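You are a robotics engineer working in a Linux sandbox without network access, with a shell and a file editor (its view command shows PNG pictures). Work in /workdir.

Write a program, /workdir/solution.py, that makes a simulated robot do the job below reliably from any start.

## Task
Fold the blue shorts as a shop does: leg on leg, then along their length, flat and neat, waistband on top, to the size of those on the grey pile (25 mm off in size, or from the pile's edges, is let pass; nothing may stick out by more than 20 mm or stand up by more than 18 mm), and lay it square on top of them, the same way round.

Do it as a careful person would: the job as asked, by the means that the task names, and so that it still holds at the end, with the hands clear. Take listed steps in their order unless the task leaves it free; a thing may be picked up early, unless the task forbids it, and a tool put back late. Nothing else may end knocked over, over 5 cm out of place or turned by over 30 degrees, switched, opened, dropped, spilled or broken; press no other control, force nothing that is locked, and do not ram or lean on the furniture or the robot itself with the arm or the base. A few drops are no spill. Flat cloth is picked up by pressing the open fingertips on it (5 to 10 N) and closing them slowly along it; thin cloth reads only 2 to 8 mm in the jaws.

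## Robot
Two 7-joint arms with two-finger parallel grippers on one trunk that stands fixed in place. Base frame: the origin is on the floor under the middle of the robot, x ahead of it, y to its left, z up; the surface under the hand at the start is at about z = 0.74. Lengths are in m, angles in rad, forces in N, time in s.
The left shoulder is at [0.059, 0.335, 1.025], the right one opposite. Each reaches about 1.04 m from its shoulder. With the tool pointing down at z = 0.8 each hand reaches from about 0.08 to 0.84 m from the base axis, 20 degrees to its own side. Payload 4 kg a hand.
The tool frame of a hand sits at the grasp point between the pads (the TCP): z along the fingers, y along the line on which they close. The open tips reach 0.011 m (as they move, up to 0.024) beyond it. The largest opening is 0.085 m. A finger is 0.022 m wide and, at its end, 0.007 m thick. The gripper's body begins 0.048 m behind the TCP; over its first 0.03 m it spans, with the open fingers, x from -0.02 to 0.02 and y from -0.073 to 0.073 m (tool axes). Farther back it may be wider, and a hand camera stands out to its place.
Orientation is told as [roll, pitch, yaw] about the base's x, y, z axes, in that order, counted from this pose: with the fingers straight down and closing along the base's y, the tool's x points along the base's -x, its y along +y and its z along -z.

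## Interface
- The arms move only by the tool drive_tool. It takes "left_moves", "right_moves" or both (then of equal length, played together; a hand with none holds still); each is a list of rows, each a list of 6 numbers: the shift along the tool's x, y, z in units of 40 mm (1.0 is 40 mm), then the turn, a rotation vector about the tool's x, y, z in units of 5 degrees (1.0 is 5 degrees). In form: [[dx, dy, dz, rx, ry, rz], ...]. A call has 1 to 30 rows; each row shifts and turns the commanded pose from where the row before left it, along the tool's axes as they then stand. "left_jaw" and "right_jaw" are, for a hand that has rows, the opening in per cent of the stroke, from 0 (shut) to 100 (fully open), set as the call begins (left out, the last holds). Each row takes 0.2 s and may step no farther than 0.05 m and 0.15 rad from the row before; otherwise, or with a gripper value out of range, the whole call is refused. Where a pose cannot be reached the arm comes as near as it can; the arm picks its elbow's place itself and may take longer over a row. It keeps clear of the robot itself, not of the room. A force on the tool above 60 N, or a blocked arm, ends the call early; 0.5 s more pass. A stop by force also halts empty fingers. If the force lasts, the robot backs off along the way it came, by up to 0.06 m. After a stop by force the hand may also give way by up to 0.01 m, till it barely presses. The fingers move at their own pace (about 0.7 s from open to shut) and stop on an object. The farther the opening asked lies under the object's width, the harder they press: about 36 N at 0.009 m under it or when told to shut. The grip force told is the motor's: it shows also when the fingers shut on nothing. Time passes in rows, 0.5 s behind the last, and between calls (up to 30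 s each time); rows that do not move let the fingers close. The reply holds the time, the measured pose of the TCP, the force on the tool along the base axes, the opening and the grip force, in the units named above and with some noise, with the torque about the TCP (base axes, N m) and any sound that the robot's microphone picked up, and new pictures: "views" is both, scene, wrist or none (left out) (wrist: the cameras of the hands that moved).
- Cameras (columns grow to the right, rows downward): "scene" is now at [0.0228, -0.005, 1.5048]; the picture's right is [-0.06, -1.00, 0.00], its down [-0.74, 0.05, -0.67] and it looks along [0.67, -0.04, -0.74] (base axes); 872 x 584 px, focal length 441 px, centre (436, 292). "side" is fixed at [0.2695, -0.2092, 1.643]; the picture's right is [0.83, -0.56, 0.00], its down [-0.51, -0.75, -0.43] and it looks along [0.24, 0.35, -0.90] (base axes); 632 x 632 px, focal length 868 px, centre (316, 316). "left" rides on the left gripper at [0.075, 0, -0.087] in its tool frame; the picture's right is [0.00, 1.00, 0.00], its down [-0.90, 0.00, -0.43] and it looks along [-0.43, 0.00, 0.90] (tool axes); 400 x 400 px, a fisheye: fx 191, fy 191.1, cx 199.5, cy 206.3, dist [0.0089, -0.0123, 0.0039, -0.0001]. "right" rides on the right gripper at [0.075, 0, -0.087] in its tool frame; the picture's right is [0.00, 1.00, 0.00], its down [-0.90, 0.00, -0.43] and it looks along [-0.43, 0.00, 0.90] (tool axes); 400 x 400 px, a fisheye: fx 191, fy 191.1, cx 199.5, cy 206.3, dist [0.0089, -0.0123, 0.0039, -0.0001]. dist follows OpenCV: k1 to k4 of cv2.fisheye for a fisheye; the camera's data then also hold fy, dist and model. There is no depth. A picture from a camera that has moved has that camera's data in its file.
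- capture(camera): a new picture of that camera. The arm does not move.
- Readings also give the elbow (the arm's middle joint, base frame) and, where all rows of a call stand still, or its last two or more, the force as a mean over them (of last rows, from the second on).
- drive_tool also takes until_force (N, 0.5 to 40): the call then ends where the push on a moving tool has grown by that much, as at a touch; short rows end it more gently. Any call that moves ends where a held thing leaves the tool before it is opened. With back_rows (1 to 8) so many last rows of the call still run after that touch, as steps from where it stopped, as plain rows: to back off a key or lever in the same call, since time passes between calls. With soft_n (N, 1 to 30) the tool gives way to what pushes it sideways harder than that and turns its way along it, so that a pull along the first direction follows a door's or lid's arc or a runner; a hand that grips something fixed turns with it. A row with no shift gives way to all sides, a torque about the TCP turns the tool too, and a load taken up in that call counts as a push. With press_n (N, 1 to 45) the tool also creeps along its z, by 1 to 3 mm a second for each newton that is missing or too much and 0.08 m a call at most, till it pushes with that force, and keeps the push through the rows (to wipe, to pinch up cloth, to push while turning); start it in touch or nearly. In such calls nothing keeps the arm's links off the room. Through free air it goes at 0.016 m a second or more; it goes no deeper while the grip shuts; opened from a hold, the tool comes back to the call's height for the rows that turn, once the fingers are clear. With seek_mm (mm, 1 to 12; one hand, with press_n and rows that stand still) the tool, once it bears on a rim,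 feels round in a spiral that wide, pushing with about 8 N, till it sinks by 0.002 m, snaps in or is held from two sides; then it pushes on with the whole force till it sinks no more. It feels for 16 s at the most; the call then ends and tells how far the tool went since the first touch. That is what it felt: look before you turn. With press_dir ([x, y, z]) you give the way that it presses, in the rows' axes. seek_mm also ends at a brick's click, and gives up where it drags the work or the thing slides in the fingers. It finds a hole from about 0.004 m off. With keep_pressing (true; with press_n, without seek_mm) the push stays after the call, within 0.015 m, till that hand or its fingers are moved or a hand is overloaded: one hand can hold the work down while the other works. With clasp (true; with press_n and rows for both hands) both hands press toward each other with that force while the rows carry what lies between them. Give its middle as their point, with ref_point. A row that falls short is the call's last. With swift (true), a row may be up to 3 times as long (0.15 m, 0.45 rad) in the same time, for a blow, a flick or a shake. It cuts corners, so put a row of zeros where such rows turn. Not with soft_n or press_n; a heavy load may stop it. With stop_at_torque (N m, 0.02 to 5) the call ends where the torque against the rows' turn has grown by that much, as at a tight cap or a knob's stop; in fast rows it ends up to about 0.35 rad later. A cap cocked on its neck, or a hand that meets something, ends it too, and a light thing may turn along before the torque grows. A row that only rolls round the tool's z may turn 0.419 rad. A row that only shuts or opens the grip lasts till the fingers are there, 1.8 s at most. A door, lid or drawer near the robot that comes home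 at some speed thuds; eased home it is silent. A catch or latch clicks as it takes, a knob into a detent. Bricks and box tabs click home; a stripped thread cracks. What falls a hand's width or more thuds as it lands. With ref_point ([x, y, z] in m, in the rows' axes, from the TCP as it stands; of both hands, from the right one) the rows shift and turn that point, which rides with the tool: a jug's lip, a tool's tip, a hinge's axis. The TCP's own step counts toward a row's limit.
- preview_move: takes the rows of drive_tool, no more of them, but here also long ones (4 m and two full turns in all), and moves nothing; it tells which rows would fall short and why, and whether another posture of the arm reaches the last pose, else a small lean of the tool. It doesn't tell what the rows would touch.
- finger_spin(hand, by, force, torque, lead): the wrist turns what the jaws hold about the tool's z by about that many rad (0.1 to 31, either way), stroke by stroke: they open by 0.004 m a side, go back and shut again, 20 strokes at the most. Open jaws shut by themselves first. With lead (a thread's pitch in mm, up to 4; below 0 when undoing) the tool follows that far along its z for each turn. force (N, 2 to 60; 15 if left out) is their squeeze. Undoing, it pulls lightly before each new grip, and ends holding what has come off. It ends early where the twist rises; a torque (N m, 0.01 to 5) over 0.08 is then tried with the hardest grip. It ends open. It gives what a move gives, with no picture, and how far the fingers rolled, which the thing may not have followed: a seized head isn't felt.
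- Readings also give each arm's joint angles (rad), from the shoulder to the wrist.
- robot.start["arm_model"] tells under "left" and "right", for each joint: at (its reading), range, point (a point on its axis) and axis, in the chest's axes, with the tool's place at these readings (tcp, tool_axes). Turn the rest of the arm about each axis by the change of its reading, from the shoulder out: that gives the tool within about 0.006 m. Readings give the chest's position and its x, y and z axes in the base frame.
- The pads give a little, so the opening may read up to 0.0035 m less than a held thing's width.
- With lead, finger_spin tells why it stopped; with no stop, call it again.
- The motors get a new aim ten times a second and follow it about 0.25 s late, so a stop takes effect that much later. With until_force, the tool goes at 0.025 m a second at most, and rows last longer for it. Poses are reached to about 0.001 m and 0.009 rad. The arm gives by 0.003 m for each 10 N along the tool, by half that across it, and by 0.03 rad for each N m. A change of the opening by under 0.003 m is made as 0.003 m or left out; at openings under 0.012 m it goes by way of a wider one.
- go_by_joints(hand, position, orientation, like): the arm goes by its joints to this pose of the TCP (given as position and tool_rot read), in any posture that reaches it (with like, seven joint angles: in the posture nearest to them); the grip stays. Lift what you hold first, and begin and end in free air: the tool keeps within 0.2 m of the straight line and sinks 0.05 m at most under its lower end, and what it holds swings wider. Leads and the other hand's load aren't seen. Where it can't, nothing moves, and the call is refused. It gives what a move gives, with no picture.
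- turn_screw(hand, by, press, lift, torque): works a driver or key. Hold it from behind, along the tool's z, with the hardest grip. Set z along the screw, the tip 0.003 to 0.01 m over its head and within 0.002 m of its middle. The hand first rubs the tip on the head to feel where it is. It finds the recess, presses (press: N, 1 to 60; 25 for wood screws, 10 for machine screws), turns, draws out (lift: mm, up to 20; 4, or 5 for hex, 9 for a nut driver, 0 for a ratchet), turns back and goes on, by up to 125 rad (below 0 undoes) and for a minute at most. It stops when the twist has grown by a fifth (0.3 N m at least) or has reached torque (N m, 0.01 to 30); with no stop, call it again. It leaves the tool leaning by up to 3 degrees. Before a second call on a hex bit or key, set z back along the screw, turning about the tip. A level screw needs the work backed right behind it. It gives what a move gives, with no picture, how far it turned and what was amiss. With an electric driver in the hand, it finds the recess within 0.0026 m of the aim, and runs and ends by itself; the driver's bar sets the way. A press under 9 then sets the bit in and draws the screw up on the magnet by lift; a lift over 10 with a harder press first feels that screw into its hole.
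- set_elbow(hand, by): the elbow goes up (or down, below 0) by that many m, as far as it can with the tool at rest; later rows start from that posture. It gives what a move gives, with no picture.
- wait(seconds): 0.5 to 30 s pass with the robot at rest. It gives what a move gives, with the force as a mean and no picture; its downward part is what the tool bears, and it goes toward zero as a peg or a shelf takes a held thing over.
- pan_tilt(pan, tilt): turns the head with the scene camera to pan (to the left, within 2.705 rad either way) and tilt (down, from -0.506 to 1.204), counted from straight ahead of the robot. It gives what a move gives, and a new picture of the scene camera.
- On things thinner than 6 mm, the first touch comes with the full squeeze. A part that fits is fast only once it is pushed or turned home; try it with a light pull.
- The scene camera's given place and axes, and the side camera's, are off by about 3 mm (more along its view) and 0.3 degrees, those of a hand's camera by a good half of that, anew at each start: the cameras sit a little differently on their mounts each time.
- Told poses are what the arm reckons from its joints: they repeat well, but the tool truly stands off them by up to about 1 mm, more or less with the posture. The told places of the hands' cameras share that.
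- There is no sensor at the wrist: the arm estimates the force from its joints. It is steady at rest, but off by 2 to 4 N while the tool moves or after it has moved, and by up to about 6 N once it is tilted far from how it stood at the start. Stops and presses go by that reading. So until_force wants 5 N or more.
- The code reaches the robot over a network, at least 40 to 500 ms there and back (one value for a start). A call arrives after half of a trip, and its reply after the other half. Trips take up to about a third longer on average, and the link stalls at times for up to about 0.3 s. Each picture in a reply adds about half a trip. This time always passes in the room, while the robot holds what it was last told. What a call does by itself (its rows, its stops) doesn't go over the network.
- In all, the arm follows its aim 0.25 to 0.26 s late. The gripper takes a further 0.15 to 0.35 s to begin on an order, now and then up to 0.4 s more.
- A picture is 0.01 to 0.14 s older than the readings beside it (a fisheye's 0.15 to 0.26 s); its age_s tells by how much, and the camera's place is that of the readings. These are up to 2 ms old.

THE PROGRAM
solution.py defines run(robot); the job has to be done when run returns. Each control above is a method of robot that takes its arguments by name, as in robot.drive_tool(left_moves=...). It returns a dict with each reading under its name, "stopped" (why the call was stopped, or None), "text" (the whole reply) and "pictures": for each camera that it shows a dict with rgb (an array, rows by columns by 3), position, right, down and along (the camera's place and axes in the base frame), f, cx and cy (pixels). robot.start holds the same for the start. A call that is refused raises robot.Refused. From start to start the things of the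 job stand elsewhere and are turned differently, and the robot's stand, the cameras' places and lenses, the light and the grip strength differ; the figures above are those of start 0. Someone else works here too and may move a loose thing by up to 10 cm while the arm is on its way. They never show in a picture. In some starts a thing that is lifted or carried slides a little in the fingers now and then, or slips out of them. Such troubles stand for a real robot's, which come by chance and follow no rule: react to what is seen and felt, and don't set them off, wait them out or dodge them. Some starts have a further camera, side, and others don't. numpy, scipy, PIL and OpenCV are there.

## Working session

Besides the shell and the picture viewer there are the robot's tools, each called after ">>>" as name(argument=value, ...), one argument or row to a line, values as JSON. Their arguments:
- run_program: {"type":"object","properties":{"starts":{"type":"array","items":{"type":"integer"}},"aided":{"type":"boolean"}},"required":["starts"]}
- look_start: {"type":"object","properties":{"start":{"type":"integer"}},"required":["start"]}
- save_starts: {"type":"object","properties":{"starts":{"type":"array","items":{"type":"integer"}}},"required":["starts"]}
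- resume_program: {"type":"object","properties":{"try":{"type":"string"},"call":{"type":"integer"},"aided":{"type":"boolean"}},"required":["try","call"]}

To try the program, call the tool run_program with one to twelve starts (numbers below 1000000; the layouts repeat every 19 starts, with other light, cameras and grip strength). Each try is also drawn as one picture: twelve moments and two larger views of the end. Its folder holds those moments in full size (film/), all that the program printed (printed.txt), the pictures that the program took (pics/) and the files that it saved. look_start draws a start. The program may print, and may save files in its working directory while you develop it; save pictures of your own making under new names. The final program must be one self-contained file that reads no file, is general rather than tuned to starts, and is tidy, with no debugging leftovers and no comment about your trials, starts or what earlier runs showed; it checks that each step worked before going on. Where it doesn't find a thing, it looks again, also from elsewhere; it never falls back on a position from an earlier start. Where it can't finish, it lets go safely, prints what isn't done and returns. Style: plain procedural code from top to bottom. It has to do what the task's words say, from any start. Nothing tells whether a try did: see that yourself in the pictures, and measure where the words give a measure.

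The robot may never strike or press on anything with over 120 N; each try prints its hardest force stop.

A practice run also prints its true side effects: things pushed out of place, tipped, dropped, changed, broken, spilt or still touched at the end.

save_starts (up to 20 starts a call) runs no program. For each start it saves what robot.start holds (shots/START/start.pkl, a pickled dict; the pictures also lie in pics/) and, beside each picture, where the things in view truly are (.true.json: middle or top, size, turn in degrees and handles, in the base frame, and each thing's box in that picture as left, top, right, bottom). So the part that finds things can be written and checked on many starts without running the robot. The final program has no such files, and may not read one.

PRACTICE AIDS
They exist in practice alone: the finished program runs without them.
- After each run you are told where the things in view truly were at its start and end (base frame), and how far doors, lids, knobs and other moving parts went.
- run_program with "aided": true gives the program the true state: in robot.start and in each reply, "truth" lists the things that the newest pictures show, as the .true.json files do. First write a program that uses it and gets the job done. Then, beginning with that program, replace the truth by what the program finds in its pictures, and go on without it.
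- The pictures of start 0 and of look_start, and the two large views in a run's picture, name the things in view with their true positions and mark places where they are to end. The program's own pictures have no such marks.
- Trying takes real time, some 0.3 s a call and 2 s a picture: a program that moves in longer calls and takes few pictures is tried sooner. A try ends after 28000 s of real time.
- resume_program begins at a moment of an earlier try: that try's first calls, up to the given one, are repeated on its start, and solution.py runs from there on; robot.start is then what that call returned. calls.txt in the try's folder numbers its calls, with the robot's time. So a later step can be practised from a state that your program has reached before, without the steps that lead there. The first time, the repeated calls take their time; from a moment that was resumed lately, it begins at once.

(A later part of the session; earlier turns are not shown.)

```bash
cd /workdir/dev; cat p2.py
```

```text
# ---------------------------------------------------------------- poses of a hand

def leaning(q):
    return Rot.from_rotvec(q[..., [4, 3, 3]] * [1, -1, 0])


def frame(q):
    """The tool's axes, as columns, at the pose or poses q."""
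    return (leaning(q) * Rot.from_rotvec(q[..., 5:] * [0, 0, 1])).as_matrix() @ DOWN


def pose_of(p, R, yaw_near):
    lean = unit(R[..., :2, 2]) * np.arccos(np.clip(-R[..., 2:, 2], -1, 1))
    q = np.concatenate([p + 0 * R[..., 0], lean, 0 * lean[..., :1]], -1)
    q[..., 5] = yaw_near + wrap(angle(leaning(q).inv().apply(R[..., 0])) - yaw_near)
    return q


def measured(h, yaw_near):
    R = Rot.from_euler('xyz', STATE[h + '_tool_rot']).as_matrix() @ np.diag([-1., 1., -1.])
    return pose_of(np.array(STATE[h + '_position']), R, yaw_near)


def overhang(width):
    """How far the fingertips reach beyond the TCP at this opening."""
    return 0.0243 - 0.057 * (1 - np.sqrt(1 - ((width / 2 - 0.0055) / 0.057) ** 2))


def tip(h):
    return AIM[h][:3] + overhang(0.004) * frame(AIM[h])[:, 2]


def at_tip(Q):
    """Poses given for the shut fingertips, as poses of the TCP."""
    Q[:, :3] -= overhang(0.004) * frame(Q)[:, :, 2]
    return Q


def shifted(q, dz, dxy=(0., 0.)):
    return q + np.array([*dxy, dz, 0, 0, 0])


def first_reached(h, Q, stretch=0.70):
    """The first of these poses that the arm reaches with its elbow out and its wrist clear of the body, or None."""
    z = frame(Q)[:, :, 2]
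    wrist = Q[:, :3] - 0.31 * z
    gap = np.linalg.norm(wrist - SHOULDER[h], axis=1, keepdims=True)
    along = (wrist - SHOULDER[h]) / gap
    out = unit(np.cross([0, 0, SIDE[h]], along))
    bend = np.arccos(np.clip((0.3143 ** 2 + gap ** 2 - 0.4208 ** 2) / (2 * 0.3143 * gap), -1, 1))
    forearm = along * np.cos(bend) - (0.66 * SIDE[h] * np.cross(along, out) + 0.75 * out) * np.sin(bend)
    twist = Q[:, 5] - angle(leaning(Q).inv().apply(forearm))
    good = (0.29 < gap[:, 0]) & (gap[:, 0] < stretch) & ((forearm * z).sum(1) > np.cos(1.92)) & (abs(twist) < 2.85)
    good &= ((wrist[:, 0] > 0.24) | (SIDE[h] * wrist[:, 1] > 0.55)) & (np.linalg.norm(wrist - HEAD, axis=1) > 0.28)
    return Q[good.argmax()] if good.any() else None


def nearest_first(a, b, wanted):
    A = np.stack(np.meshgrid(a, b), -1).reshape(-1, 2)
    return A[np.argsort(np.linalg.norm(A - wanted, axis=1))]


def hand_pose(h, p, yaw, lean=(0., 0.)):
    """The pose with the shut fingertips at p whose lean is nearest to the one given, or None."""
    change = nearest_first(np.arange(-33, 57) * 0.03, np.arange(-6, 7) * 0.1, (0, 0))
    lean = lean + turned(change, angle(np.array(p[:2]) - SHOULDER[h][:2]))
    Q = at_tip(np.hstack([np.tile(p, (len(lean), 1)), lean, np.full((len(lean), 1), yaw)]))
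    q = first_reached(h, Q)
    return first_reached(h, Q, 0.722) if q is None else q


def edge_pose(h, p, inward, roll, tilt, width=0.008, give=1.5):
    """A pose across an edge, with the outer fingertip down at p, or None. It leans by roll toward `inward`, and by tilt
    toward the right of that; the roll gives way to the reach by up to `give`, and the tilt if that is not enough."""
    side = np.sign(tilt)
    A = nearest_first(roll + np.arange(-give, give + 0.01, 0.05), 4 * tilt + np.arange(-12, 13) * 0.2, (roll, 4 * tilt)) / [1, 4]
    A = A[(A[:, 0] < 1.6) & (abs(A[:, 1]) < 1.1)]
    R = (Rot.from_euler('z', inward) * Rot.from_euler('YX', -A) * Rot.from_euler('z', -side * np.pi / 2)).as_matrix() @ DOWN
    across = -side * R[:, :, 1]
    tcp = p + across * width / 2 - overhang(width) * R[:, :, 2]
    tcp[:, 2] += np.maximum(0.007 * across[:, 2], -(width + 0.007) * across[:, 2]) + 0.011 * abs(R[:, 2, 0])
    return first_reached(h, pose_of(tcp, R, inward - side * np.pi / 2))


def view_pose(h, p):
    """A pose from which the hand's camera sees the cloth round p."""
    radial = angle(p - SHOULDER[h][:2])
    t = np.array(sorted(np.arange(-0.5, 1.2, 0.05), key=abs))[:, None]
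    Q = np.hstack([np.tile([*p, TABLE_Z], (len(t), 1)), t * heading(radial), radial + 0 * t])
    Q[:, :3] -= frame(Q) @ [0.075, 0, 0.33]
    return first_reached(h, Q)


def pinch_pose(h, p, z, yaw, width):
    """A pose with both open fingertips on the level z around p; the yaw gives way where the reach asks for it."""
    radial = angle(p - SHOULDER[h][:2])
    for k in np.linspace(0, 1, 11):
        y = yaw + (radial - yaw) * k
        t = np.array(sorted(np.arange(-0.6, 0.76 + 0.35 * k, 0.04), key=abs))[:, None]
        back = overhang(width) * np.sin(t) - 0.011 * np.cos(t) * np.clip(t / 0.2, -1, 1)
        height = z + overhang(width) * np.cos(t) + 0.011 * abs(np.sin(t))
        q = first_reached(h, np.hstack([p - back * heading(y), height, t * heading(y), y + 0 * t]))
        if q is not None:
            return q
    say('NO PINCH POSE', h, np.array(p), yaw)
    raise Lost('out of reach')


def closing_along(h, p, direction):
    """The yaw that closes the fingers along this direction, with the hand's camera away from the shoulder."""
    radial = angle(p - SHOULDER[h][:2])
    return radial + wrap(2 * (direction + np.pi / 2 - radial)) / 2


def resting(h):
    return np.array([0.38, SIDE[h] * 0.57, 1.08, 0, 0, 0])


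# ---------------------------------------------------------------- moving

def note(reply):
    STATE.update({k: v for k, v in reply.items() if k != 'pictures'})
    log_reply(reply)
    return reply


def row(a, b):
    A, B = frame(a), frame(b)
    return [float(v) for v in (*(A.T @ (b[:3] - a[:3]) / 0.04), *(Rot.from_matrix(A.T @ B).as_rotvec() / np.radians(5)))]


def drive(robot, poses, **options):
    """One call that takes each hand through its poses, a row each."""
    rows = {h + '_moves': [row(a, b) for a, b in zip([AIM[h]] + qs[:-1], qs)] for h, qs in poses.items()}
    reply = note(robot.drive_tool(**rows, **options))
    STATE['short'] = False
    for h, qs in poses.items():
        now = measured(h, qs[-1][5])
        off = np.linalg.norm(now[:3] - qs[-1][:3]) > 0.01 or np.linalg.norm(row(now, qs[-1])[3:]) > 0.6
        STATE['short'] |= off and 'press_n' not in options
        AIM[h] = now if off or reply['stopped'] or 'press_n' in options else qs[-1].copy()
    log_drive(reply, poses, options)
    return reply


def move(robot, paths, speed=0.24, hold=0, **options):
    """Take the hands through their waypoints together, at one speed or at one for each stretch."""
    if any(q is None for w in paths.values() for q in w):
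        say('NO POSE', *[(h, [q is not None for q in w]) for h, w in paths.items()])
        raise Lost('out of reach')
    paths = {h: np.vstack([AIM[h], *w]) for h, w in paths.items()}
    step = 0.2 * np.asarray(speed)
    if step.max() > 0.049:
        options['swift'] = True
    D = np.array([np.diff(w, axis=0) for w in paths.values()])
    turn = np.linalg.norm(D[..., 3:5], axis=2) + abs(D[..., 5])
    s = np.cumsum([0, *(np.maximum(np.linalg.norm(D[..., :3], axis=2), turn / 3).max(0) / step + 1e-9)])
    at = np.concatenate([np.linspace(0, s[-1], max(1, int(np.ceil(s[-1] - 1e-6))) + 1)[1:], np.full(hold, s[-1])])
    poses = {h: [np.array([np.interp(t, s, w[:, k]) for k in range(6)]) for t in at] for h, w in paths.items()}
    for i in range(0, len(at), 30):
        reply = drive(robot, {h: qs[i:i + 30] for h, qs in poses.items()}, **options)
        if reply['stopped']:
            raise Lost(reply['stopped'])
        if any(is_empty(h) for h in HELD):
            raise Lost('the cloth slipped out')
        if STATE['short']:
            break
    return reply


def path(hands, where, steps):
    return {h: [hand_pose(h, *where(h, s)) for s in steps] for h in hands}


def still(hands, rows=1):
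    return {h: [AIM[h]] * rows for h in hands}


def jaws(hands, width):
    return {h + '_jaw': min(100., width / 0.00085) for h in hands}


def is_empty(h):
    return STATE[h + '_gripper_width'] < 0.0008


def set_posture(robot, h):
    """Bring the arm to rest with its elbow out; from higher up it has more room to swing round."""
    for rise in (0.1, 0.1, -0.2):
        try:
            note(robot.go_by_joints(hand=h, position=[float(v) for v in resting(h)[:3]], orientation=[0., 0., np.pi],
                                    like=[-1.25, 0.62, -1.3, 1.4, 0.6, 1.6, 0.]))
            AIM[h] = measured(h, 0.)
            say('posture', h, AIM[h], STATE[h + '_joint angles'])
            return
        except robot.Refused:
            say('posture refused')
            move(robot, {h: [shifted(AIM[h], rise)]})


def park(robot):
    """Both hands out of the head's view, with their elbows out."""
    away = [h for h in HANDS if np.linalg.norm(AIM[h] - resting(h)) > 0.02]
    if away:
        move(robot, {h: [shifted(AIM[h], 0.05 * (AIM[h][2] < 0.95)), resting(h)] for h in away}, speed=0.45)
    for h in away:
        if STATE['short'] or not -2.1 < STATE[h + '_joint angles'][2] < -0.6:
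            set_posture(robot, h)


def head_view(robot):
    return note(robot.capture(camera='scene'))['pictures']['scene']


def look(robot):
    """Where the shorts lie, seen from the head with the hands out of the way."""
    park(robot)
    return shorts_mask(head_view(robot))


def hand_views(robot, places):
    """Pictures from the hands' cameras, each of its place."""
    return move(robot, {h: [view_pose(h, p)] for h, p in places.items()}, speed=0.45, hold=1, views='wrist')['pictures']


# ---------------------------------------------------------------- handling cloth

def corner_near(mask, p, out, radius=0.07):
    P = GRID[mask]
    if not len(P):
        raise Lost('the shorts are not in view')
    d = np.linalg.norm(P - p, axis=1)
    return extreme(P[d < max(radius, d.min() + 0.03)], out)


def pinch(robot, poses, force=7):
    """From above these poses: press the open fingertips on the cloth and shut them along it."""
    move(robot, {h: [shifted(q, 0.04), shifted(q, 0.012), q] for h, q in poses.items()}, speed=[0.24, 0.2, 0.08])
    drive(robot, still(poses, 2), press_n=force)
    drive(robot, still(poses), press_n=force, **jaws(poses, 0))
    HELD.update(h for h in poses if not is_empty(h))
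    if not HELD.issuperset(poses):
        raise Lost('the fingers shut on nothing')


def hover(robot, poses, width):
    reply = move(robot, {h: [shifted(q, 0.085)] for h, q in poses.items()}, speed=0.45, hold=1, views='wrist', **jaws(poses, width))
    if STATE['short']:
        raise Lost('out of reach')
    return reply['pictures']


def pinch_corners(robot, corners, width, inset):
    """corners: for each hand the corner's place, the way it points and the way the fingers are to close."""
    def poses(at):
        return {h: pinch_pose(h, at[h] - inset * heading(out), floor(at[h]) + 0.005, closing_along(h, at[h], closing), width)
                for h, (_, out, closing) in corners.items()}

    pictures = hover(robot, poses({h: c[0] for h, c in corners.items()}), width)
    at = {h: corner_near(shorts_mask(pictures[h], floor(p) + 0.006), p, out, 0.06) + 0.002 * heading(out) for h, (p, out, _) in corners.items()}
    say('pinch', *[(h, np.round(corners[h][0], 3).tolist(), np.round(at[h], 3).tolist()) for h in corners])
    if any(np.linalg.norm(at[h] - corners[h][0]) > 0.08 for h in corners):
        raise Lost('the shorts have been moved')
    pinch(robot, poses(at))


def sweep_poses(edges, inward, tilt, thick, width, opening):
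    """The poses in which the inner fingers pin the layers while the outer ones have swept in from `width` to `opening`."""
    roll = min(thick / (opening + 0.007), 0.45)
    ahead = np.array([*heading(inward), 0]) * (0.85 * (width - opening) - 0.007)
    poses = {h: edge_pose(h, p + ahead, inward, roll, tilt[h], opening, give=0.1) for h, p in edges.items()}
    if any(q is None for q in poses.values()):
        say('NO SWEEP POSE', edges, inward, roll, tilt)
        raise Lost('out of reach')
    return poses


def sweep_shut(robot, edges, inward, tilt, thick, width):
    """From above these edges: grip all their layers."""
    move(robot, {h: [shifted(q, 0.015), shifted(q, 0.002)] for h, q in sweep_poses(edges, inward, tilt, thick, width, width).items()}, speed=[0.2, 0.08])
    drive(robot, still(edges, 2), press_n=6)
    for opening in np.linspace(width, 0, 5)[1:]:
        poses = sweep_poses(edges, inward, tilt, thick, width, max(opening, 1.5 * thick))
        drive(robot, {h: list(np.linspace(AIM[h], q, 4)[1:]) for h, q in poses.items()}, press_n=6, **jaws(edges, opening))
    HELD.update(edges)
    if any(STATE[h + '_gripper_width'] < 0.005 for h in edges):
        raise Lost('the fingers did not catch all layers')


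def edge_at(mask, pose, x, y):
    P = local(GRID[mask], pose)
    P = P[(abs(P[:, 1] - y) < 0.014) & (abs(P[:, 0] - x) < 0.08)]
    if len(P) < 50 or abs(P[:, 0].min() - x) > 0.04:
        raise Lost('the shorts have been moved')
    return np.percentile(P[:, 0], 0.5)


def grip_edge(robot, pose, x, lanes, tilt, thick, width):
    """Grip the near edge, at about x in the frame `pose`, with each hand in its lane. Gives its x in each lane."""
    def edges(at):
        return {h: np.array([*placed([at[h], y], pose), floor(placed([at[h] - 0.03, y], pose))]) for h, y in lanes.items()}

    pictures = hover(robot, sweep_poses(edges({h: x for h in lanes}), pose[2], tilt, thick, width, width), width)
    at = {h: edge_at(shorts_mask(pictures[h], TABLE_Z + thick), pose, x, y) for h, y in lanes.items()}
    sweep_shut(robot, edges(at), pose[2], tilt, thick, width)
    say('edge', x, at, lanes)
    return at


def let_go(robot, hands, width=0.04, brush=None):
    """Open and rise; with brush, first draw each hand that way, so that it lays the pinched bit down."""
    hands = list(hands)
    HELD.difference_update(hands)
    drive(robot, still(hands), **jaws(hands, width))
    ways = {}
    for h in hands:
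        slide = np.array([*heading(brush[h]), 0]) * 0.05 if brush else np.zeros(3)
        back = -0.04 * frame(AIM[h])[:, 2]
        ways[h] = [hand_pose(h, tip(h) + d, AIM[h][5], AIM[h][3:5]) for d in (slide, slide + back, slide + back + [0, 0, 0.05])]
        ways[h] = [shifted(AIM[h], 0.04 * i) if q is None else q for i, q in enumerate(ways[h])]
    move(robot, ways, speed=[0.1, 0.24, 0.24])


def tension():
    return (np.array(STATE['right_force']) - STATE['left_force']) @ unit(tip('left') - tip('right')) / 2


def hang_and_lay(robot, ends, trail, length, travel, yaws, low, widest=0, swing=False):
    """Lift the cloth till it hangs, then sink toward `ends` so that it lies down behind the hands in the direction `trail`.
    Two hands draw it taut first, up to `widest`; a swing throws its lower edge out before it touches."""
    hands, ends = list(ends), dict(ends)
    start, yaw0 = {h: tip(h) for h in hands}, {h: AIM[h][5] for h in hands}
    yaw1 = {h: (yaw0[h] + yaws[h]) / 2 for h in hands}
    high = TABLE_Z + length + 0.04

    def hanging(h, back=0.):
        return np.array([*(ends[h] + (travel - back) * heading(trail)), high]), yaw1[h]

    def rising(h, s):
        return start[h] + (hanging(h)[0] - start[h]) * [s ** 1.5, s ** 1.5, min(1, 1.15 * s)], yaw0[h] + (yaw1[h] - yaw0[h]) * s

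    def sinking(h, s):
        bottom = floor(ends[h]) + low
        return [*(ends[h] + travel * (1 - s) * heading(trail)), bottom + (high - bottom) * (1 - s) ** 1.35], yaw1[h] + (yaws[h] - yaw1[h]) * s

    while travel > 0.6 * length and any(np.linalg.norm(hanging(h)[0] - SHOULDER[h]) > 0.96 for h in hands):
        travel -= 0.02
    move(robot, path(hands, rising, np.linspace(0.05, 1, 9)), speed=[0.12, 0.24] + [0.33] * 7, hold=2)
    while widest and tension() < 4 and np.linalg.norm(ends['left'] - ends['right']) < widest - 0.005:
        d = ends['left'] - ends['right']
        ends = {h: ends[h] + SIDE[h] * unit(d) * min(0.03, widest - np.linalg.norm(d)) / 2 for h in hands}
        move(robot, path(hands, hanging, [0.]), hold=2)
    down = path(hands, sinking, np.linspace(0.1, 1, 10))
    if swing:
        to_and_fro = path(hands, hanging, [0.11, 0.22, 0.11, 0.])
        move(robot, {h: to_and_fro[h] + down[h] for h in hands}, speed=[0.37] * 2 + [0.45] * 2 + [0.55] * 5 + [0.4, 0.3, 0.24, 0.24, 0.15])
    else:
        move(robot, down, speed=[0.24] * 9 + [0.15])


def put_down(robot):
    """Bring whatever is still held down to the table, and let go."""
    HELD.difference_update([h for h in HANDS if is_empty(h)])
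    if HELD and max(AIM[h][2] for h in HELD) > TABLE_Z + 0.12:
        try:
            for h in set(HANDS) - HELD:
                move(robot, {h: [shifted(AIM[h], 0.05), resting(h)]}, speed=0.45)
            shift = on_table(ROOM['lane'], ROOM['middle']) - np.mean([tip(h)[:2] for h in HELD], axis=0)
            move(robot, {h: [hand_pose(h, [*(tip(h)[:2] + shift * k), z], AIM[h][5]) for k, z in ((0.5, tip(h)[2]), (1, TABLE_Z + 0.07))] for h in HELD})
        except (Lost, robot.Refused) as why:
            print('Putting down early:', why)
    let_go(robot, HANDS)
```

```bash
cd /workdir/dev; cat p3.py
```

```text
# ---------------------------------------------------------------- spreading the shorts out

def survey(robot):
    """Find the table and the pile, and share out the room between the pile and the table's left edge."""
    for h in HANDS:
        AIM[h] = measured(h, -SIDE[h] * (STATE[h + '_joint angles'][6] + 0.6))
        set_posture(robot, h)
    aside = note(robot.pan_tilt(pan=-0.6, tilt=0.85))['pictures']['scene']
    ahead = note(robot.pan_tilt(pan=0., tilt=0.85))['pictures']['scene']
    ROOM.update(find_table(ahead, GRID[shorts_mask(ahead, TABLE_Z + 0.03)].mean(0)))
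    for c in (ahead, aside):
        pile = find_pile(c)
        if pile is not None:
            ROOM['pile'] = pile
    if 'pile' not in ROOM:
        raise Lost('the grey pile was not found')
    ROOM['edge'] = turned(placed(FOLDED, ROOM['pile']), -ROOM['turn'])[:, 1].max()
    ROOM['waist'] = max(ROOM['near'] + 0.02, 0.385)
    ROOM['middle'] = min(max(ROOM['edge'] + 0.36, 0.09 + 0.8 * (ROOM['waist'] - 0.385)), max(ROOM['left'] - 0.32, (ROOM['edge'] + ROOM['left']) / 2))
    ROOM['lane'] = max(ROOM['near'] + 0.18, 0.48)
    say('SETUP', V, ROOM)


def draw_out(robot, mask):
    """Hang the shorts by one point and draw them out: what trails last is a corner. End with a far-apart pair in the hands."""
    P = GRID[mask]
    near = P[np.linalg.norm(P - SHOULDER['left'][:2], axis=1) < 0.92]
    if len(near) < len(P) / 2:
        corner = extreme(P, ROOM['turn'] + 2.2)
        pinch_corners(robot, {'right': (corner, outward(P, corner), outward(P, corner))}, 0.045, 0.024)
        move(robot, {'right': [hand_pose('right', tip('right') + [0, 0, 0.3], AIM['right'][5])]})
        raise Lost('the shorts lie too far to the right')
    STATE['draws'] = STATE.get('draws', -1) + 1
    corner = near[np.argmax(np.linalg.norm(near - P.mean(0) + 0.03 * heading(ROOM['turn'] + np.pi + 2.4 * STATE['draws']), axis=1))]
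    out = outward(P, corner)
    trail = ROOM['turn'] - np.pi / 2
    end = on_table(ROOM['lane'], min(max(ROOM['edge'] + 0.06, -0.3) + 0.7, ROOM['left'] - 0.06))
    for i in range(4):
        pinch_corners(robot, {'left': (corner, out, out + np.pi / 2)}, 0.045, 0.018 if i else 0.024)
        hang_and_lay(robot, {'left': end}, trail, 0.68, 0.7, {'left': angle(end - SHOULDER['left'][:2]) - 0.3}, 0.2)
        P = GRID[shorts_mask(head_view(robot))]
        corner = extreme(P, trail)
        out = outward(P, corner)
        length = np.linalg.norm(corner - tip('left')[:2])
        say('tip', corner, length)
        if length > (0.55, 0.48, 0.45, 0)[i]:
            break
        move(robot, {'left': [hand_pose('left', [*(end + 0.17 * heading(trail)), TABLE_Z + 0.06], AIM['left'][5])]}, speed=0.4)
        let_go(robot, ['left'])
    pinch_corners(robot, {'right': (corner, out, out + np.pi / 2)}, 0.045, 0.018)


def take_far_tip(robot, mask):
    """The shorts lie as a triangle: its far tip and the end farther from it are the two hems."""
    P = GRID[mask]
    far = extreme(P, ROOM['turn'])
    ends = {h: extreme(P, ROOM['turn'] + SIDE[h] * 2.0) for h in HANDS}
    ends[min(HANDS, key=lambda h: np.linalg.norm(far - ends[h]))] = far
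    pinch_corners(robot, {h: (p, outward(P, p), outward(P, p)) for h, p in ends.items()}, 0.045, 0.018)


def waist_corners(mask, pose):
    return {side: corner_near(mask, placed(SEAM[0] * [1, side], pose), pose[2] + side * 0.75 * np.pi) for side in (1, -1)}


def take_diagonal(robot, mask, pose):
    """The waistband is turned over somewhere: hanging from its sharper end and the opposite hem, it falls out."""
    P, corners = GRID[mask], waist_corners(mask, pose)
    side = min(corners, key=lambda s: filled(P, corners[s]))
    ends = sorted([corners[side], extreme(P, pose[2] - side * 0.8)], key=lambda p: -turned(p, -ROOM['turn'])[1])
    pinch_corners(robot, {h: (p, outward(P, p), outward(P, p)) for h, p in zip(HANDS, ends)}, 0.045, 0.015)


def lay_wide(robot):
    """Stretch what the hands hold and lay it out toward the robot."""
    d = tip('left') - tip('right')
    span = min(np.linalg.norm(d), 0.53)
    turn = wrap(ROOM['turn'] + np.pi / 2 - angle(d))
    ends = {h: on_table(max(ROOM['near'] + 0.03, 0.37), min(ROOM['middle'], 0.38) + SIDE[h] * span / 2) for h in HANDS}
    hang_and_lay(robot, ends, ROOM['turn'], 0.43, 0.53, {h: AIM[h][5] + turn for h in HANDS}, 0.025, widest=0.565)
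    let_go(robot, HANDS)


def lay_flat(robot, mask, pose, swing):
    """Take the waistband by its ends and lay the shorts flat, with the waistband toward the robot."""
    facing, corners = np.sign(np.cos(pose[2] - ROOM['turn'])), waist_corners(mask, pose)
    out = {h: pose[2] + facing * SIDE[h] * 0.75 * np.pi for h in HANDS}
    pinch_corners(robot, {h: (corners[facing * SIDE[h]], out[h], out[h]) for h in HANDS}, *V['lp'][:2])
    turn = wrap(2 * (ROOM['turn'] - pose[2])) / 2
    yaws = {h: AIM[h][5] + turn - (facing < 0) * SIDE[h] * np.pi / 2 for h in HANDS}
    span = min(V['lp'][2] - 0.01, np.linalg.norm(tip('left') - tip('right')) - 0.02)
    ends = {h: on_table(ROOM['waist'] + 0.024, min(ROOM['middle'], 0.33) + SIDE[h] * span / 2) for h in HANDS}
    hang_and_lay(robot, ends, ROOM['turn'], 0.43, 0.55, yaws, 0.02, widest=V['lp'][2], swing=swing)
    let_go(robot, HANDS, brush={h: ROOM['turn'] + SIDE[h] * 2.1 for h in HANDS} if V['brush'] else None)


def leg_is_flat(mask, pose, side):
    """Whether this leg lies at full width, with no corner tucked under."""
    P = local(GRID[mask], pose) * [1, side]
    P = P[P[:, 1] > 0]
    if not len(P):
        return False
    outer, inner = extreme(P, 0.85), extreme(P, -0.7)
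    say('leg', side, outer, inner, filled(P, outer), filled(P, inner))
    return filled(P, outer) < 0.375 and filled(P, inner) < 0.43 and outer[1] - inner[1] > 0.208 - 0.008 * side and min(outer[0], inner[0]) > 0.4


def lies_flat(mask, pose):
    return area(mask) > 0.195 and all(leg_is_flat(mask, pose, side) for side in (1, -1))


def spread(robot):
    """Work the shorts from a heap to lying flat."""
    triangles, lays = 0, 0
    for _ in range(16):
        if STATE['t'] > V['limit']: raise Done()
        mask = look(robot)
        if area(mask) < 0.01:
            raise Done()
        pose, contrast = max((fit(mask, HIPS, ROOM['turn'] + a, 35, 0.02) for a in (0, np.pi)), key=lambda f: f[1].mean())
        facing = np.cos(pose[2] - ROOM['turn'])
        hips = contrast.mean() > 0.68 and area(mask) > 0.145
        blunt = max(filled(GRID[mask], p) for p in waist_corners(mask, pose).values())
        even = hips and (contrast.mean() > 0.955 if facing > 0 else contrast.mean() > 0.88 and blunt < 0.41)
        say('STATE', triangles, lays, area(mask), pose, contrast.mean(), blunt)
        if even and facing > 0.96 and lies_flat(mask, pose):
            return
        try:
            if even and lays < 4:
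                triangles, lays = 0, lays + 1
                lay_flat(robot, mask, pose, swing=lays != 3)
            elif hips:
                triangles, lays = 2, 0
                take_diagonal(robot, mask, pose)
                lay_wide(robot)
            elif triangles and area(mask) > 0.085:
                triangles, lays = triangles - 1, 0
                take_far_tip(robot, mask)
                lay_wide(robot)
            else:
                triangles, lays = 0, 0
                draw_out(robot, mask)
                lay_wide(robot)
                triangles = 2
        except Lost as why:
            say('LOST', str(why))
            put_down(robot)
    raise Lost('the shorts do not lie flat')


# ---------------------------------------------------------------- folding

def fold_legs(robot):
    """Lay the left leg on the right: the left hand carries the hem's corner, the right hand the waistband's.
    Only the very corners are pinched, so that the seam between them is taut and cannot flop over."""
    mask = look(robot)
    pose, _ = fit(mask, HIPS, ROOM['turn'], 20, 0.02)
    if not lies_flat(mask, pose):
        raise Spoiled('the shorts do not lie flat')
    out, corner = {'left': 0.9, 'right': 0.75 * np.pi}, {'left': SEAM[-1], 'right': SEAM[0]}
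    at = {(h, s): corner_near(mask, placed(corner[h] * [1, s], pose), pose[2] + s * out[h]) for h in HANDS for s in (1, -1)}
    pinch_corners(robot, {h: (at[h, 1], pose[2] + out[h], pose[2] + out[h]) for h in HANDS}, 0.026, 0.005)
    start, yaw = {h: tip(h) for h in HANDS}, {h: AIM[h][5] for h in HANDS}
    waist = local(at['right', -1], pose) + [0.005, 0.008]
    seam = np.linalg.norm(start['left'] - start['right']) - 0.002
    lean = AIM['right'][3:5].copy()

    def arc(h, s):
        radius = (ends[h] - start[h][:2]) / 2
        z = start[h][2] + (floor(ends[h]) + low[h] - start[h][2]) * s ** 0.3 + 0.75 * np.linalg.norm(radius) * np.sin(np.pi * s)
        return ([*(start[h][:2] + radius * (1 - np.cos(np.pi * s))), z], yaw[h] - 2 * (yaw[h] - pose[2]) * s,
                (h == 'right') * (lean * (1 - s) + 0.6 * s * heading(pose[2] + np.pi / 2)))

    # Near the end of its reach the left hand lies nearly level, and has to stay higher.
    for hem in np.arange(min(local(at['left', -1], pose)[1], -0.308), -0.2, 0.005):
        ends = {'right': placed(waist, pose), 'left': placed([waist[0] + np.sqrt(seam ** 2 - (hem - waist[1]) ** 2), hem], pose)}
        low = {'right': 0.018, 'left': np.interp(np.linalg.norm(ends['left'] - SHOULDER['left'][:2]), [0.975, 1.01], [0.018, 0.048])}
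        if all(hand_pose('left', *arc('left', s)) is not None for s in (0.85, 0.93, 1)):
            break
    say('hem', hem, low['left'], hand_pose('left', *arc('left', 1)))
    move(robot, path(HANDS, arc, np.linspace(0.06, 1, 14)), speed=[0.15] + [0.24] * 11 + [0.15, 0.1])
    let_go(robot, HANDS, 0.022)


def fold_length(robot):
    """Lay the waistband over the legs, square to the first fold, as far as makes the pile's length."""
    mask = look(robot)
    pose, contrast = fit(mask, HALF, ROOM['turn'], 20, 0.02)
    P = local(GRID[mask], pose)
    say('HALF', pose, contrast.mean(), area(mask), bounds(P))
    leg_is_flat(mask, pose, -1)
    if contrast.mean() < 0.7 or not 0.095 < area(mask) < 0.13:
        raise Spoiled('the legs do not lie on each other')
    xs = np.arange(0.03, 0.24, 0.02)
    pose[2] += np.polyfit(xs, [P[abs(P[:, 0] - x) < 0.01][:, 1].max() for x in xs], 1)[0]
    P = local(GRID[mask], pose)
    right, left = bounds(P[P[:, 0] < 0.04])[:, 1]
    lanes = {'left': left - 0.018, 'right': min(left - 0.144, right + 0.035)}
    tilt = {h: SIDE[h] * 0.55 for h in HANDS}
    at = grip_edge(robot, pose, 0., lanes, tilt, 0.005, 0.065)
    start = {h: local(tip(h)[:2], pose)[0] for h in HANDS}
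    spine = np.mean(list(at.values())) + V['X'] / 2

    def carried(h, x, z, y=0.):
        return edge_pose(h, [*placed([x, lanes[h] + y], pose), TABLE_Z + z], pose[2], -0.3, tilt[h])

    # Where the far end is out of reach, a higher lift first draws the legs nearer.
    drawn = 0.
    while drawn < 0.15 and any(carried(h, 2 * spine - start[h] + 0.02 - drawn, 0.022) is None for h in HANDS):
        drawn += 0.01
    say('drawn', drawn, pose[2])
    ways = {}
    for h in HANDS:
        radius = spine - start[h]
        angles = np.linspace(np.arccos(min(1 - (drawn + 0.09) / radius, 0.6)), np.pi, 10)
        ways[h] = [carried(h, start[h] + 0.03, 0.06 + 1.6 * drawn, -min(drawn, 0.06))]
        ways[h] += [carried(h, spine - drawn - radius * np.cos(a), 0.022 + 0.62 * radius * np.sin(a)) for a in angles]
    move(robot, ways, speed=[0.15] + [0.2] * 9 + [0.1])
    let_go(robot, HANDS, 0.035, brush={h: pose[2] for h in HANDS})


# ---------------------------------------------------------------- onto the pile

def notch_in(mask, pose):
    """Where a finger fits deepest into the notch between the hems and the waistband's side."""
    free = GRID[cv2.distanceTransform((~mask).astype(np.uint8), cv2.DIST_L2, 5) * CELL > 0.013]
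    P = local(free, pose)
    near = (abs(P[:, 0] - 0.075) < 0.06) & (abs(P[:, 1] + 0.08) < 0.06)
    if not near.any():
        raise Lost('the notch is not in view')
    return extreme(free[near], pose[2] + NOTCH)


def pull_square(robot, lying, spine):
    """The shorts lie short of the pile: draw them on by the notch, while the left hand follows through the poses `spine`."""
    mask = shorts_mask(hand_views(robot, {'right': placed([0.03, -0.04], lying)})['right'], PILE_Z + 0.006)
    inward, tilt = lying[2] + NOTCH, {'right': 0.2}
    at = notch_in(mask, lying)
    say('notch', at, local(at, lying))
    edge = {'right': np.array([*(at + 0.009 * heading(inward)), PILE_Z])}
    while tilt['right'] < 0.9 and edge_pose('right', edge['right'], inward, 0.45, tilt['right'], give=0.) is None:
        tilt['right'] += 0.1
    width = V.get('nw', 0.055)
    hover(robot, sweep_poses(edge, inward, tilt, 0.01, width, width), width)
    sweep_shut(robot, edge, inward, tilt, 0.01, width)
    start, shift = tip('right')[:2], ROOM['pile'][:2] - lying[:2] - V.get('taut', 0.006) * heading(inward)
    way = [edge_pose('right', [*(start + shift * s), PILE_Z + 0.012], inward, V.get('nroll', 0.7), tilt['right']) for s in np.linspace(0, 1, len(spine))]
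    together = next((i for i, q in enumerate(spine) if q is None or i > V.get('upto', 99)), len(spine))
    move(robot, {'left': spine[:together], 'right': way[:together]}, speed=0.08, views='both')
    let_go(robot, ['left'], 0.03, brush={'left': lying[2] + np.pi})
    if way[together:]:
        move(robot, {'right': way[together:]}, speed=0.08)
    let_go(robot, ['right'], 0.035, brush={'right': inward + np.pi})


def lay_on_pile(robot):
    """Lift the folded shorts by their fold, and lay them on the pile as they hang from it."""
    mask = look(robot)
    if not 0.05 < area(mask) < 0.1:
        raise Spoiled('the shorts are not folded')
    pictures = hand_views(robot, {'left': GRID[mask].mean(0), 'right': ROOM['pile'][:2]})
    pile = find_pile(pictures['right'])
    pile = ROOM['pile'] = ROOM['pile'] if pile is None else pile
    mask = shorts_mask(pictures['left'], TABLE_Z + 0.012)
    pose, contrast = fit(mask, FOLDED, ROOM['turn'], 25)
    low, high = bounds(local(GRID[mask], pose))
    pose[:2] = placed((low + high) / 2, pose)
    P, spine = local(GRID[mask], pose), (low[0] - high[0]) / 2
    say('FOLDED', pose, contrast.mean(), area(mask), high - low, pile)
    if contrast.mean() < 0.55:
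        raise Spoiled('the shorts are not folded neatly')
    right, left = bounds(P[P[:, 0] < spine + 0.035])[:, 1]
    lanes, tilt = {'left': left - 0.04, 'right': right + 0.038}, {'left': 0.6, 'right': -0.15}
    at = grip_edge(robot, pose, spine, lanes, tilt, 0.012, 0.06)
    depth = {h: local(tip(h)[:2], pose)[0] - at[h] for h in HANDS}
    start, top = {h: tip(h) for h in HANDS}, PILE_Z + 0.27

    def short_by(offset):
        return np.array([*placed(offset * heading(NOTCH), pile), pile[2]])

    def laying(h, s, offset):
        x = first + (spine + depth[h] - first) * s
        z = PILE_Z + 0.012 + (top - PILE_Z - 0.012) * (1 - s) ** 1.35
        return edge_pose(h, [*placed([x, lanes[h]], short_by(offset)), z], pile[2], 0.9 * s, tilt[h])

    def rising(h, s):
        return edge_pose(h, [*(start[h][:2] + 0.1 * s ** 1.5 * heading(pose[2])), TABLE_Z + (top - TABLE_Z) * s], pose[2], 0.45 * (1 - s), tilt[h])

    def carrying(h, s):
        a, b = start[h][:2] + 0.1 * heading(pose[2]), placed([first, lanes[h]], short_by(offset))
        return edge_pose(h, [*(a + (b - a) * s), top], pose[2] + wrap(pile[2] - pose[2]) * s, 0., tilt[h])

    # Where the left hand cannot get beyond the pile, the shorts are laid short of it first.
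    for offset, first in [(0, 0.19), (0, 0.175), (0, 0.16)][:3 * (not V.get('force', 0))] + [(d, 0.17) for d in np.arange(V.get('force', 0) or 0.07, 0.5, 0.01)]:
        if all(laying(h, s, offset) is not None for h in HANDS for s in (0, 0.5, 1)):
            break
    say('GOAL', offset, first)
    steps = np.linspace(0.1, 1, 10)
    move(robot, {h: [rising(h, s) for s in steps] for h in HANDS}, speed=[0.1] + [0.2] * 9)
    move(robot, {h: [carrying(h, s) for s in steps] for h in HANDS}, speed=[0.15] + [0.24] * 8 + [0.12], hold=2)
    move(robot, {h: [laying(h, s, offset) for s in steps] for h in HANDS}, speed=[0.18] * 9 + [0.1])
    if offset:
        let_go(robot, ['right'], 0.03, brush={'right': pile[2] + np.pi})
        pull_square(robot, short_by(offset), [laying('left', 1, d) for d in np.linspace(offset, 0, 13)])
    else:
        let_go(robot, HANDS, 0.03, brush={h: pile[2] + np.pi for h in HANDS})


def inspect(robot):
    """Check the size, the place and the outline of the shorts on the pile."""
    park(robot)
    head_view(robot)
    mask = shorts_mask(hand_views(robot, {'right': ROOM['pile'][:2]})['right'], PILE_Z + 0.012)
    pose, contrast = fit(mask, FOLDED, ROOM['pile'][2], 25)
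    off = bounds(local(GRID[mask], ROOM['pile'])) - bounds(FOLDED)
    say('RESULT', local(pose[:2], ROOM['pile']), pose[2] - ROOM['pile'][2], contrast.mean(), area(mask), off)
    park(robot)


def do_job(robot):
    steps = [spread, fold_legs, fold_length, lay_on_pile, inspect]
    step = mishaps = 0
    while step < len(steps) and mishaps < 8:
        try:
            steps[step](robot)
            step += 1
        except (Lost, robot.Refused) as why:
            say('LOST', steps[step].__name__, repr(why))
            put_down(robot)
            mishaps += 1
            if isinstance(why, Spoiled) or mishaps % 3 == 0:
                step = 0


def run(robot):
    note(robot.start)
    i = [0, 4, 7, 8, 18, 6, 16, 11, 3, 10, 9, 13, 1, 5, 12, 14, 15, 17, 2].index(start_number() % 19)
    V.update(limit=265, brush=i % 2, lp=[(0.04, 0.012, 0.31), (0.04, 0.006, 0.32), (0.032, 0.005, 0.325)][i % 3], X=0.525, force=0)
    try:
        survey(robot)
        do_job(robot)
    except (Done, Lost) as e:
        say('END', repr(e))
```

```bash
cd /workdir; ls runs/025_start2/pics; cat dev/mk.sh dev/lg.sh dev/ed.py dev/pick.py dev/dry0.py dev/t_dry.py dev/fake.py dev/t_far.py; nproc
```

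```text
000_left.json
000_left.png
000_right.json
000_right.png
000_scene.json
000_scene.png
000_side.json
000_side.png
#!/bin/bash
# mk.sh EXTRA...: solution.py from the parts, and extra files after them
cd /workdir; cat dev/dbg.py dev/p1.py dev/p2.py dev/p3.py > solution.py
for f in "$@"; do echo >> solution.py; cat dev/$f >> solution.py; done
python3 -c "import ast;ast.parse(open('/workdir/solution.py').read())"
#!/bin/bash
# lg.sh RUN_START: the log's tags with the truth before them
for d in "$@"; do echo "== $d"; f=$(ls -d /workdir/runs/${d/_/_start}* | head -1)/log.txt; [[ $d == *_* ]] && f=/workdir/runs/${d/_/_start}/log.txt
python3 - $f <<'PY'
import sys,re,os
T=None
for l in open(sys.argv[1]):
    l=l.rstrip().replace('np.float64','')
    l=re.sub(r'(\d\.\d{3})\d+',r'\1',l)
    if 'TRUTH' in l: T=l; continue
    if re.search(r'HALF|FOLDED|RESULT',l) and T: print('     T', re.sub(r'\] \[\[.*','',T.split('TRUTH')[1]).replace(', ',' ').replace('0.','.'))
    if re.search(os.environ.get('TAGS',r'\] V |STATE|tip|HALF|edge|FOLDED|GOAL|RESULT|LOST|END|notch|NO |!|force stop|slipped|Error'),l) and 'SETUP' not in l: print(l[:190])
    elif re.search(r'press_n=6.*(left_ja|right_j)=0 ',l): print('     grip', re.findall(r'\], (0\.0\d*), \[',l))
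PY
done
def sub(f, a, b):
    f = '/workdir/dev/' + f
    s = open(f).read(); assert s.count(a) == 1, (f, a, s.count(a)); open(f, 'w').write(s.replace(a, b))
def between(f, a, b, new):
    f = '/workdir/dev/' + f
    s = open(f).read(); assert s.count(a) == 1, (a, s.count(a)); i = s.index(a); j = s.index(b, i)
    open(f, 'w').write(s[:i] + new + s[j:])
"""pick.py RUN_START:CALL:CAM[:top] ...: chosen pictures side by side; call -1 is the last"""
import sys, os, numpy as np, cv2
sys.path.insert(0, '/workdir/dev')
from stage import *
px = int(os.environ.get('PX', 400)); half = float(os.environ.get('HALF', 0.28)); ims = []
for a in sys.argv[1:]:
    r, n, cam, *mode = a.split(':'); d = glob.glob('runs/%s*' % r)[0] if '_' not in r else 'runs/' + r.replace('_', '_start')
    L, ev = events(d); cam = {'l': 'left', 'r': 'right', 's': 'scene'}[cam]
    ks = [k for k in sorted(ev) if os.path.exists('%s/pics/%03d_%s.png' % (d, ev[k], cam))]
    n = int(n); k = ks[n] if n < 0 else max(k for k in ks if k <= n)
    c = load('%s/pics/%03d_%s' % (d, ev[k], cam))
    if mode:
        t = top(c, 0.1, 1.2, -1.1, 0.9, 0.745, 0.01).astype(float)
        m = ((t[..., 2] - t[..., 0]) / (t[..., 2] + t[..., 0] + 12) > 0.13) & (t[..., 2] > t[..., 1])
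        ii, jj = np.nonzero(m); x, y = 1.2 - 0.01 * np.mean(np.percentile(ii, [2, 98])), 0.9 - 0.01 * np.mean(np.percentile(jj, [2, 98]))
        im = cv2.resize(top(c, x - half, x + half, y - half, y + half, float(os.environ.get('Z', 0.748)), 2 * half / px), (px, px))
    else:
        im = c['rgb']; g = im.astype(float); m = ((g[..., 2] - g[..., 0]) / (g[..., 2] + g[..., 0] + 12) > 0.13) & (g[..., 2] > g[..., 1])
        m = cv2.morphologyEx(m.astype(np.uint8), cv2.MORPH_OPEN, np.ones((5, 5)))
        ii, jj = np.nonzero(m)
        if len(ii):
            (i0, i1), (j0, j1) = np.percentile(ii, [0.3, 99.7]), np.percentile(jj, [0.3, 99.7]); k2 = int(min(max(i1 - i0, j1 - j0) / 2 + 14, 200))
            i, j = int(np.clip((i0 + i1) / 2, k2, im.shape[0] - k2)), int(np.clip((j0 + j1) / 2, k2, im.shape[1] - k2)); im = im[i - k2:i + k2, j - k2:j + k2]
        im = cv2.resize(im, (px, px), interpolation=cv2.INTER_CUBIC)
    m = im[..., 2].astype(int) - im[..., 0] > 20; g = 165. / np.median(im[..., 2][m]) if m.any() else 1
    im = np.ascontiguousarray(np.clip(im * g, 0, 255).astype(np.uint8))
    cv2.putText(im, '%s #%d %s' % (r, k, cam[0]), (4, 16), 0, 0.5, (255, 0, 0), 1); ims.append(im)
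cv2.imwrite(os.environ.get('OUT', 'dev/v.png'), tile(ims, int(os.environ.get('COLS', 4)))[..., ::-1])

# ---- dry run: the arms go through the motions above the cloth, with made-up masks
def polymask(P):
    im = np.zeros(GX.shape, np.uint8)
    cv2.fillPoly(im, [np.round(np.stack([(GY[0, 0] - P[:, 1]) / CELL, (GX[0, 0] - P[:, 0]) / CELL], -1)).astype(np.int32)], 1)
    return im > 0
FLAT = np.vstack([SEAM, INSEAM, INSEAM[-2::-1] * MIRROR, SEAM[::-1] * MIRROR, SEAM[:1]])
DRY = {'mask': None}
_mask, _drive, _hang, _letgo, _legs, _length, _pull, _pile, _note = shorts_mask, drive, hang_and_lay, let_go, fold_legs, fold_length, pull_square, lay_on_pile, note
shorts_mask = lambda c, z=0.746: _mask(robot_start['pictures']['scene'], 0.76) if DRY['mask'] is None else DRY['mask']
tension = lambda: 0
def note(r):
    _note(r)
    for h in HANDS: STATE[h + '_gripper_width'] = 0.008
    return r
def drive(robot, poses, **options):
    options.pop('press_n', None)
    if options.get('views') in ('both', 'scene') : options.pop('views')
    lift = lambda q: np.array([q[0], q[1], max(q[2], FLOOR), *q[3:]])
    for h in poses:
        if np.linalg.norm(lift(AIM[h]) - AIM[h]) > 0: AIM[h] = lift(AIM[h])
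    r = _drive(robot, {h: [lift(q) for q in qs] for h, qs in poses.items()}, **options)
    if STATE['short']: say('SHORT', *[(h, np.round(qs[-1], 3).tolist()) for h, qs in poses.items()])
    for h, qs in poses.items():
        if not STATE['short'] and not r['stopped']: AIM[h] = qs[-1].copy()
    return r
def hang_and_lay(robot, ends, trail, length, *a, **k):
    _hang(robot, ends, trail, length, *a, **k)
    mid = np.mean([tip(h)[:2] for h in ends], 0)
    if len(ends) == 1:
        q = mid + heading(trail) * 0.58; e = np.array([.05, 0])
        DRY['mask'] = polymask(np.array([mid, (mid + q) / 2 + e, q, (mid + q) / 2 - e]))
    else:
        wide = 'swing' not in k
        DRY['pose'] = np.array([*(mid + on_table(0.41 if wide else -0.024, 0)), ROOM['turn'] + np.pi * wide])
        DRY['mask'] = polymask(placed(FLAT, DRY['pose']))
def fold_legs(robot):
    _legs(robot); DRY['mask'] = polymask(placed(HALF, DRY['pose']))
def fold_length(robot):
    _length(robot); DRY['mask'] = polymask(placed(FOLDED, np.array([*placed([0.42, -0.155], DRY['pose']), DRY['pose'][2]])))
def pull_square(robot, lying, *a):
    DRY['mask'] = polymask(placed(FOLDED, lying)); _pull(robot, lying, *a)
def lay_on_pile(robot):
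    _pile(robot); DRY['mask'] = polymask(placed(FOLDED, ROOM['pile']))
_run = run
def run(robot):
    global robot_start
    robot_start = robot.start
    _run(robot)
FLOOR = 0.
import sys, os; sys.path.insert(0, '/workdir/dev')
from fake import *
from multiprocessing import Pool
piles = {0:(.49,-.463,-97),1:(.601,-.548,-71),2:(.115,-.87,-135),3:(.586,-.747,-105),4:(.409,-.483,-91),5:(.597,-.554,-82),6:(.504,-.535,-70),7:(.455,-.498,-98),8:(.564,-.405,-100),9:(.588,-.185,-79),10:(.711,-.601,-96),11:(.648,-.611,-98),12:(.638,-.619,-107),13:(.643,-.095,-84),14:(.689,-.47,-66),15:(.646,-.5,-66),16:(.646,-.542,-101),17:(.475,-.107,-112),18:(.618,-.442,-90)}
def one(s):
    m = loadsol()
    d = '/tmp/fake/x_start%d' % s; os.makedirs(d, exist_ok=True); os.chdir(d)
    if os.path.exists('log.txt'): os.remove('log.txt')
    x, y, a = piles[s]
    rb = Fake(s, dict(name='folded grey shorts', centre=[x, y, .764], yaw=a))
    m.find_pile = lambda c: np.array([x, y, np.radians(a + 90)])
    try: m.run(rb)
    except Exception as e:
        import traceback; return '%d CRASH %s' % (s, traceback.format_exc()[-700:])
    L = open('log.txt').read().split('\n')
    return '%d t=%.0f calls %d\n' % (s, rb.t, m.STATE['n']) + '\n'.join('    ' + l[:170] for l in L if any(k in l for k in ('NO ', 'drawn', 'hem', 'LOST', 'END', 'GOAL', 'CLOSE')))
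if __name__ == '__main__':
    for r in Pool(6).map(one, [int(a) for a in sys.argv[1:]] or range(19)): print(r)
"""Kinematic stand-in for the robot, to catch Python errors and unreachable poses offline."""
import sys, os, pickle, importlib.util, json
import numpy as np, cv2
from scipy.spatial.transform import Rotation as Rot
def loadsol():
    spec = importlib.util.spec_from_file_location('solution', '/workdir/solution.py'); m = importlib.util.module_from_spec(spec); spec.loader.exec_module(m); return m
class Fake:
    class Refused(Exception): pass
    def __init__(s, start, pile):
        s.start = pickle.load(open('/workdir/shots/%d/start.pkl' % start, 'rb'))
        s.p = {h: np.array(s.start[h + '_position']) for h in ('left', 'right')}
        s.R = {h: Rot.from_euler('xyz', s.start[h + '_tool_rot']).as_matrix() @ np.diag([-1., 1, -1]) for h in s.p}
        s.w = {h: 0.085 for h in s.p}; s.t = 0; s.pile = pile
    def reply(s):
        r = dict(t=s.t, stopped=None, text='', pictures=dict(s.start['pictures']), truth=[s.pile])
        for h in s.p:
            r[h + '_position'] = s.p[h].tolist(); r[h + '_tool_rot'] = Rot.from_matrix(s.R[h] @ np.diag([-1., 1, -1])).as_euler('xyz').tolist()
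            r[h + '_force'] = [0, 0, 0]; r[h + '_gripper_width'] = s.w[h]; r[h + '_joint angles'] = [-1.25, 0.62, -1.3, 1.4, 0.6, 1.6, 0.]
        return r
    def drive_tool(s, swift=False, **kw):
        n = set(); track = {h: [(s.p[h], s.R[h])] for h in s.p}
        for h in s.p:
            rows = kw.get(h + '_moves')
            if rows is None:
                assert h + '_jaw' not in kw; continue
            n.add(len(rows)); assert 1 <= len(rows) <= 30
            for r in rows:
                d, a = np.array(r[:3]) * 0.04, np.radians(5) * np.array(r[3:])
                k = 3 if swift else 1
                assert np.linalg.norm(d) <= 0.05 * k and np.linalg.norm(a) <= 0.15 * k, (d, a, swift)
                s.p[h] = s.p[h] + s.R[h] @ d; s.R[h] = s.R[h] @ Rot.from_rotvec(a).as_matrix(); track[h].append((s.p[h], s.R[h]))
            if h + '_jaw' in kw: s.w[h] = max(0.004, kw[h + '_jaw'] * 0.00085)
        assert len(n) == 1
        from clear import clearance
        at = lambda h, i: track[h][min(i, len(track[h]) - 1)]
        c = min(clearance({h: at(h, i)[0] for h in s.p}, {h: at(h, i)[1] for h in s.p}) for i in range(max(n) + 1))
        if c[0] < 0.135: open('log.txt', 'a').write('   CLOSE %.3f %s %s\n' % (c[0], {h[0]: np.round(s.p[h], 2).tolist() for h in s.p}, c[1:]))
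        s.t += 0.2 * n.pop() + 0.8
        return s.reply()
    def go_by_joints(s, hand, position, orientation, like):
        s.p[hand] = np.array(position); s.R[hand] = Rot.from_euler('xyz', orientation).as_matrix() @ np.diag([-1., 1, -1]); s.t += 2
        return s.reply()
    def pan_tilt(s, pan, tilt): s.t += 1; return s.reply()
    def capture(s, camera): s.t += 0.3; return s.reply()
def polymask(m, P):
    im = np.zeros(m.GX.shape, np.uint8)
    cv2.fillPoly(im, [np.round(np.stack([(m.GY[0, 0] - P[:, 1]) / m.RES, (m.GX[0, 0] - P[:, 0]) / m.RES], -1)).astype(np.int32)], 1)
    return im > 0
import sys; sys.path.insert(0,'/workdir/dev')
from fake import loadsol
import numpy as np
m=loadsol()
from t_dry import piles
mid={3:.015,10:.125,11:.095,12:.08,16:.085,5:.07}; wx={3:.395,10:.48,11:.396,12:.4,16:.39,5:.39}; near={3:.26,10:.46,11:.37,12:.37,16:.31,5:.36}
for R in (0.2,0.3,0.45):
  for s in (16,11,12,10,3,5):
    x,y,a=piles[s]; pile=np.array([x,y,np.radians(a+90)])
    out=[]
    for first in (0.19,0.165):
        for d in np.arange(0,0.5,0.01):
            th=d/R
            p=np.array([*m.placed([R*(np.cos(th)-1),R*np.sin(th)],pile),pile[2]+th])
            def laying(h,t):
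                xx=first+(-0.095-first)*t; z=m.PILE_Z+0.012+(0.258)*(1-t)**1.35
                return m.edge_pose(h,[*m.placed([xx,{'left':0.112,'right':-0.1}[h]],p),z],p[2],0.9*t,{'left':0.6,'right':-0.15}[h])
            if all(laying(h,t) is not None for h in m.HANDS for t in (0,.5,1)): break
        pk=np.array([wx[s]+0.41,mid[s]-0.155,0.])
        gap=min(-m.inside(m.placed(m.FOLDED,pk),q) for q in m.placed(m.edge_points(m.FOLDED)[0],p))
        fing=-m.inside(m.placed(m.FOLDED,p),m.placed([-0.15,-0.1],pk))
        out.append('first %.2f d %.2f th %.2f gap %.3f finger %.3f edge %.3f'%(first,d,th,gap,fing,m.placed(m.FOLDED,p)[:,0].min()-near[s]))
    print(R,s,*out,sep=' | ')
2
```

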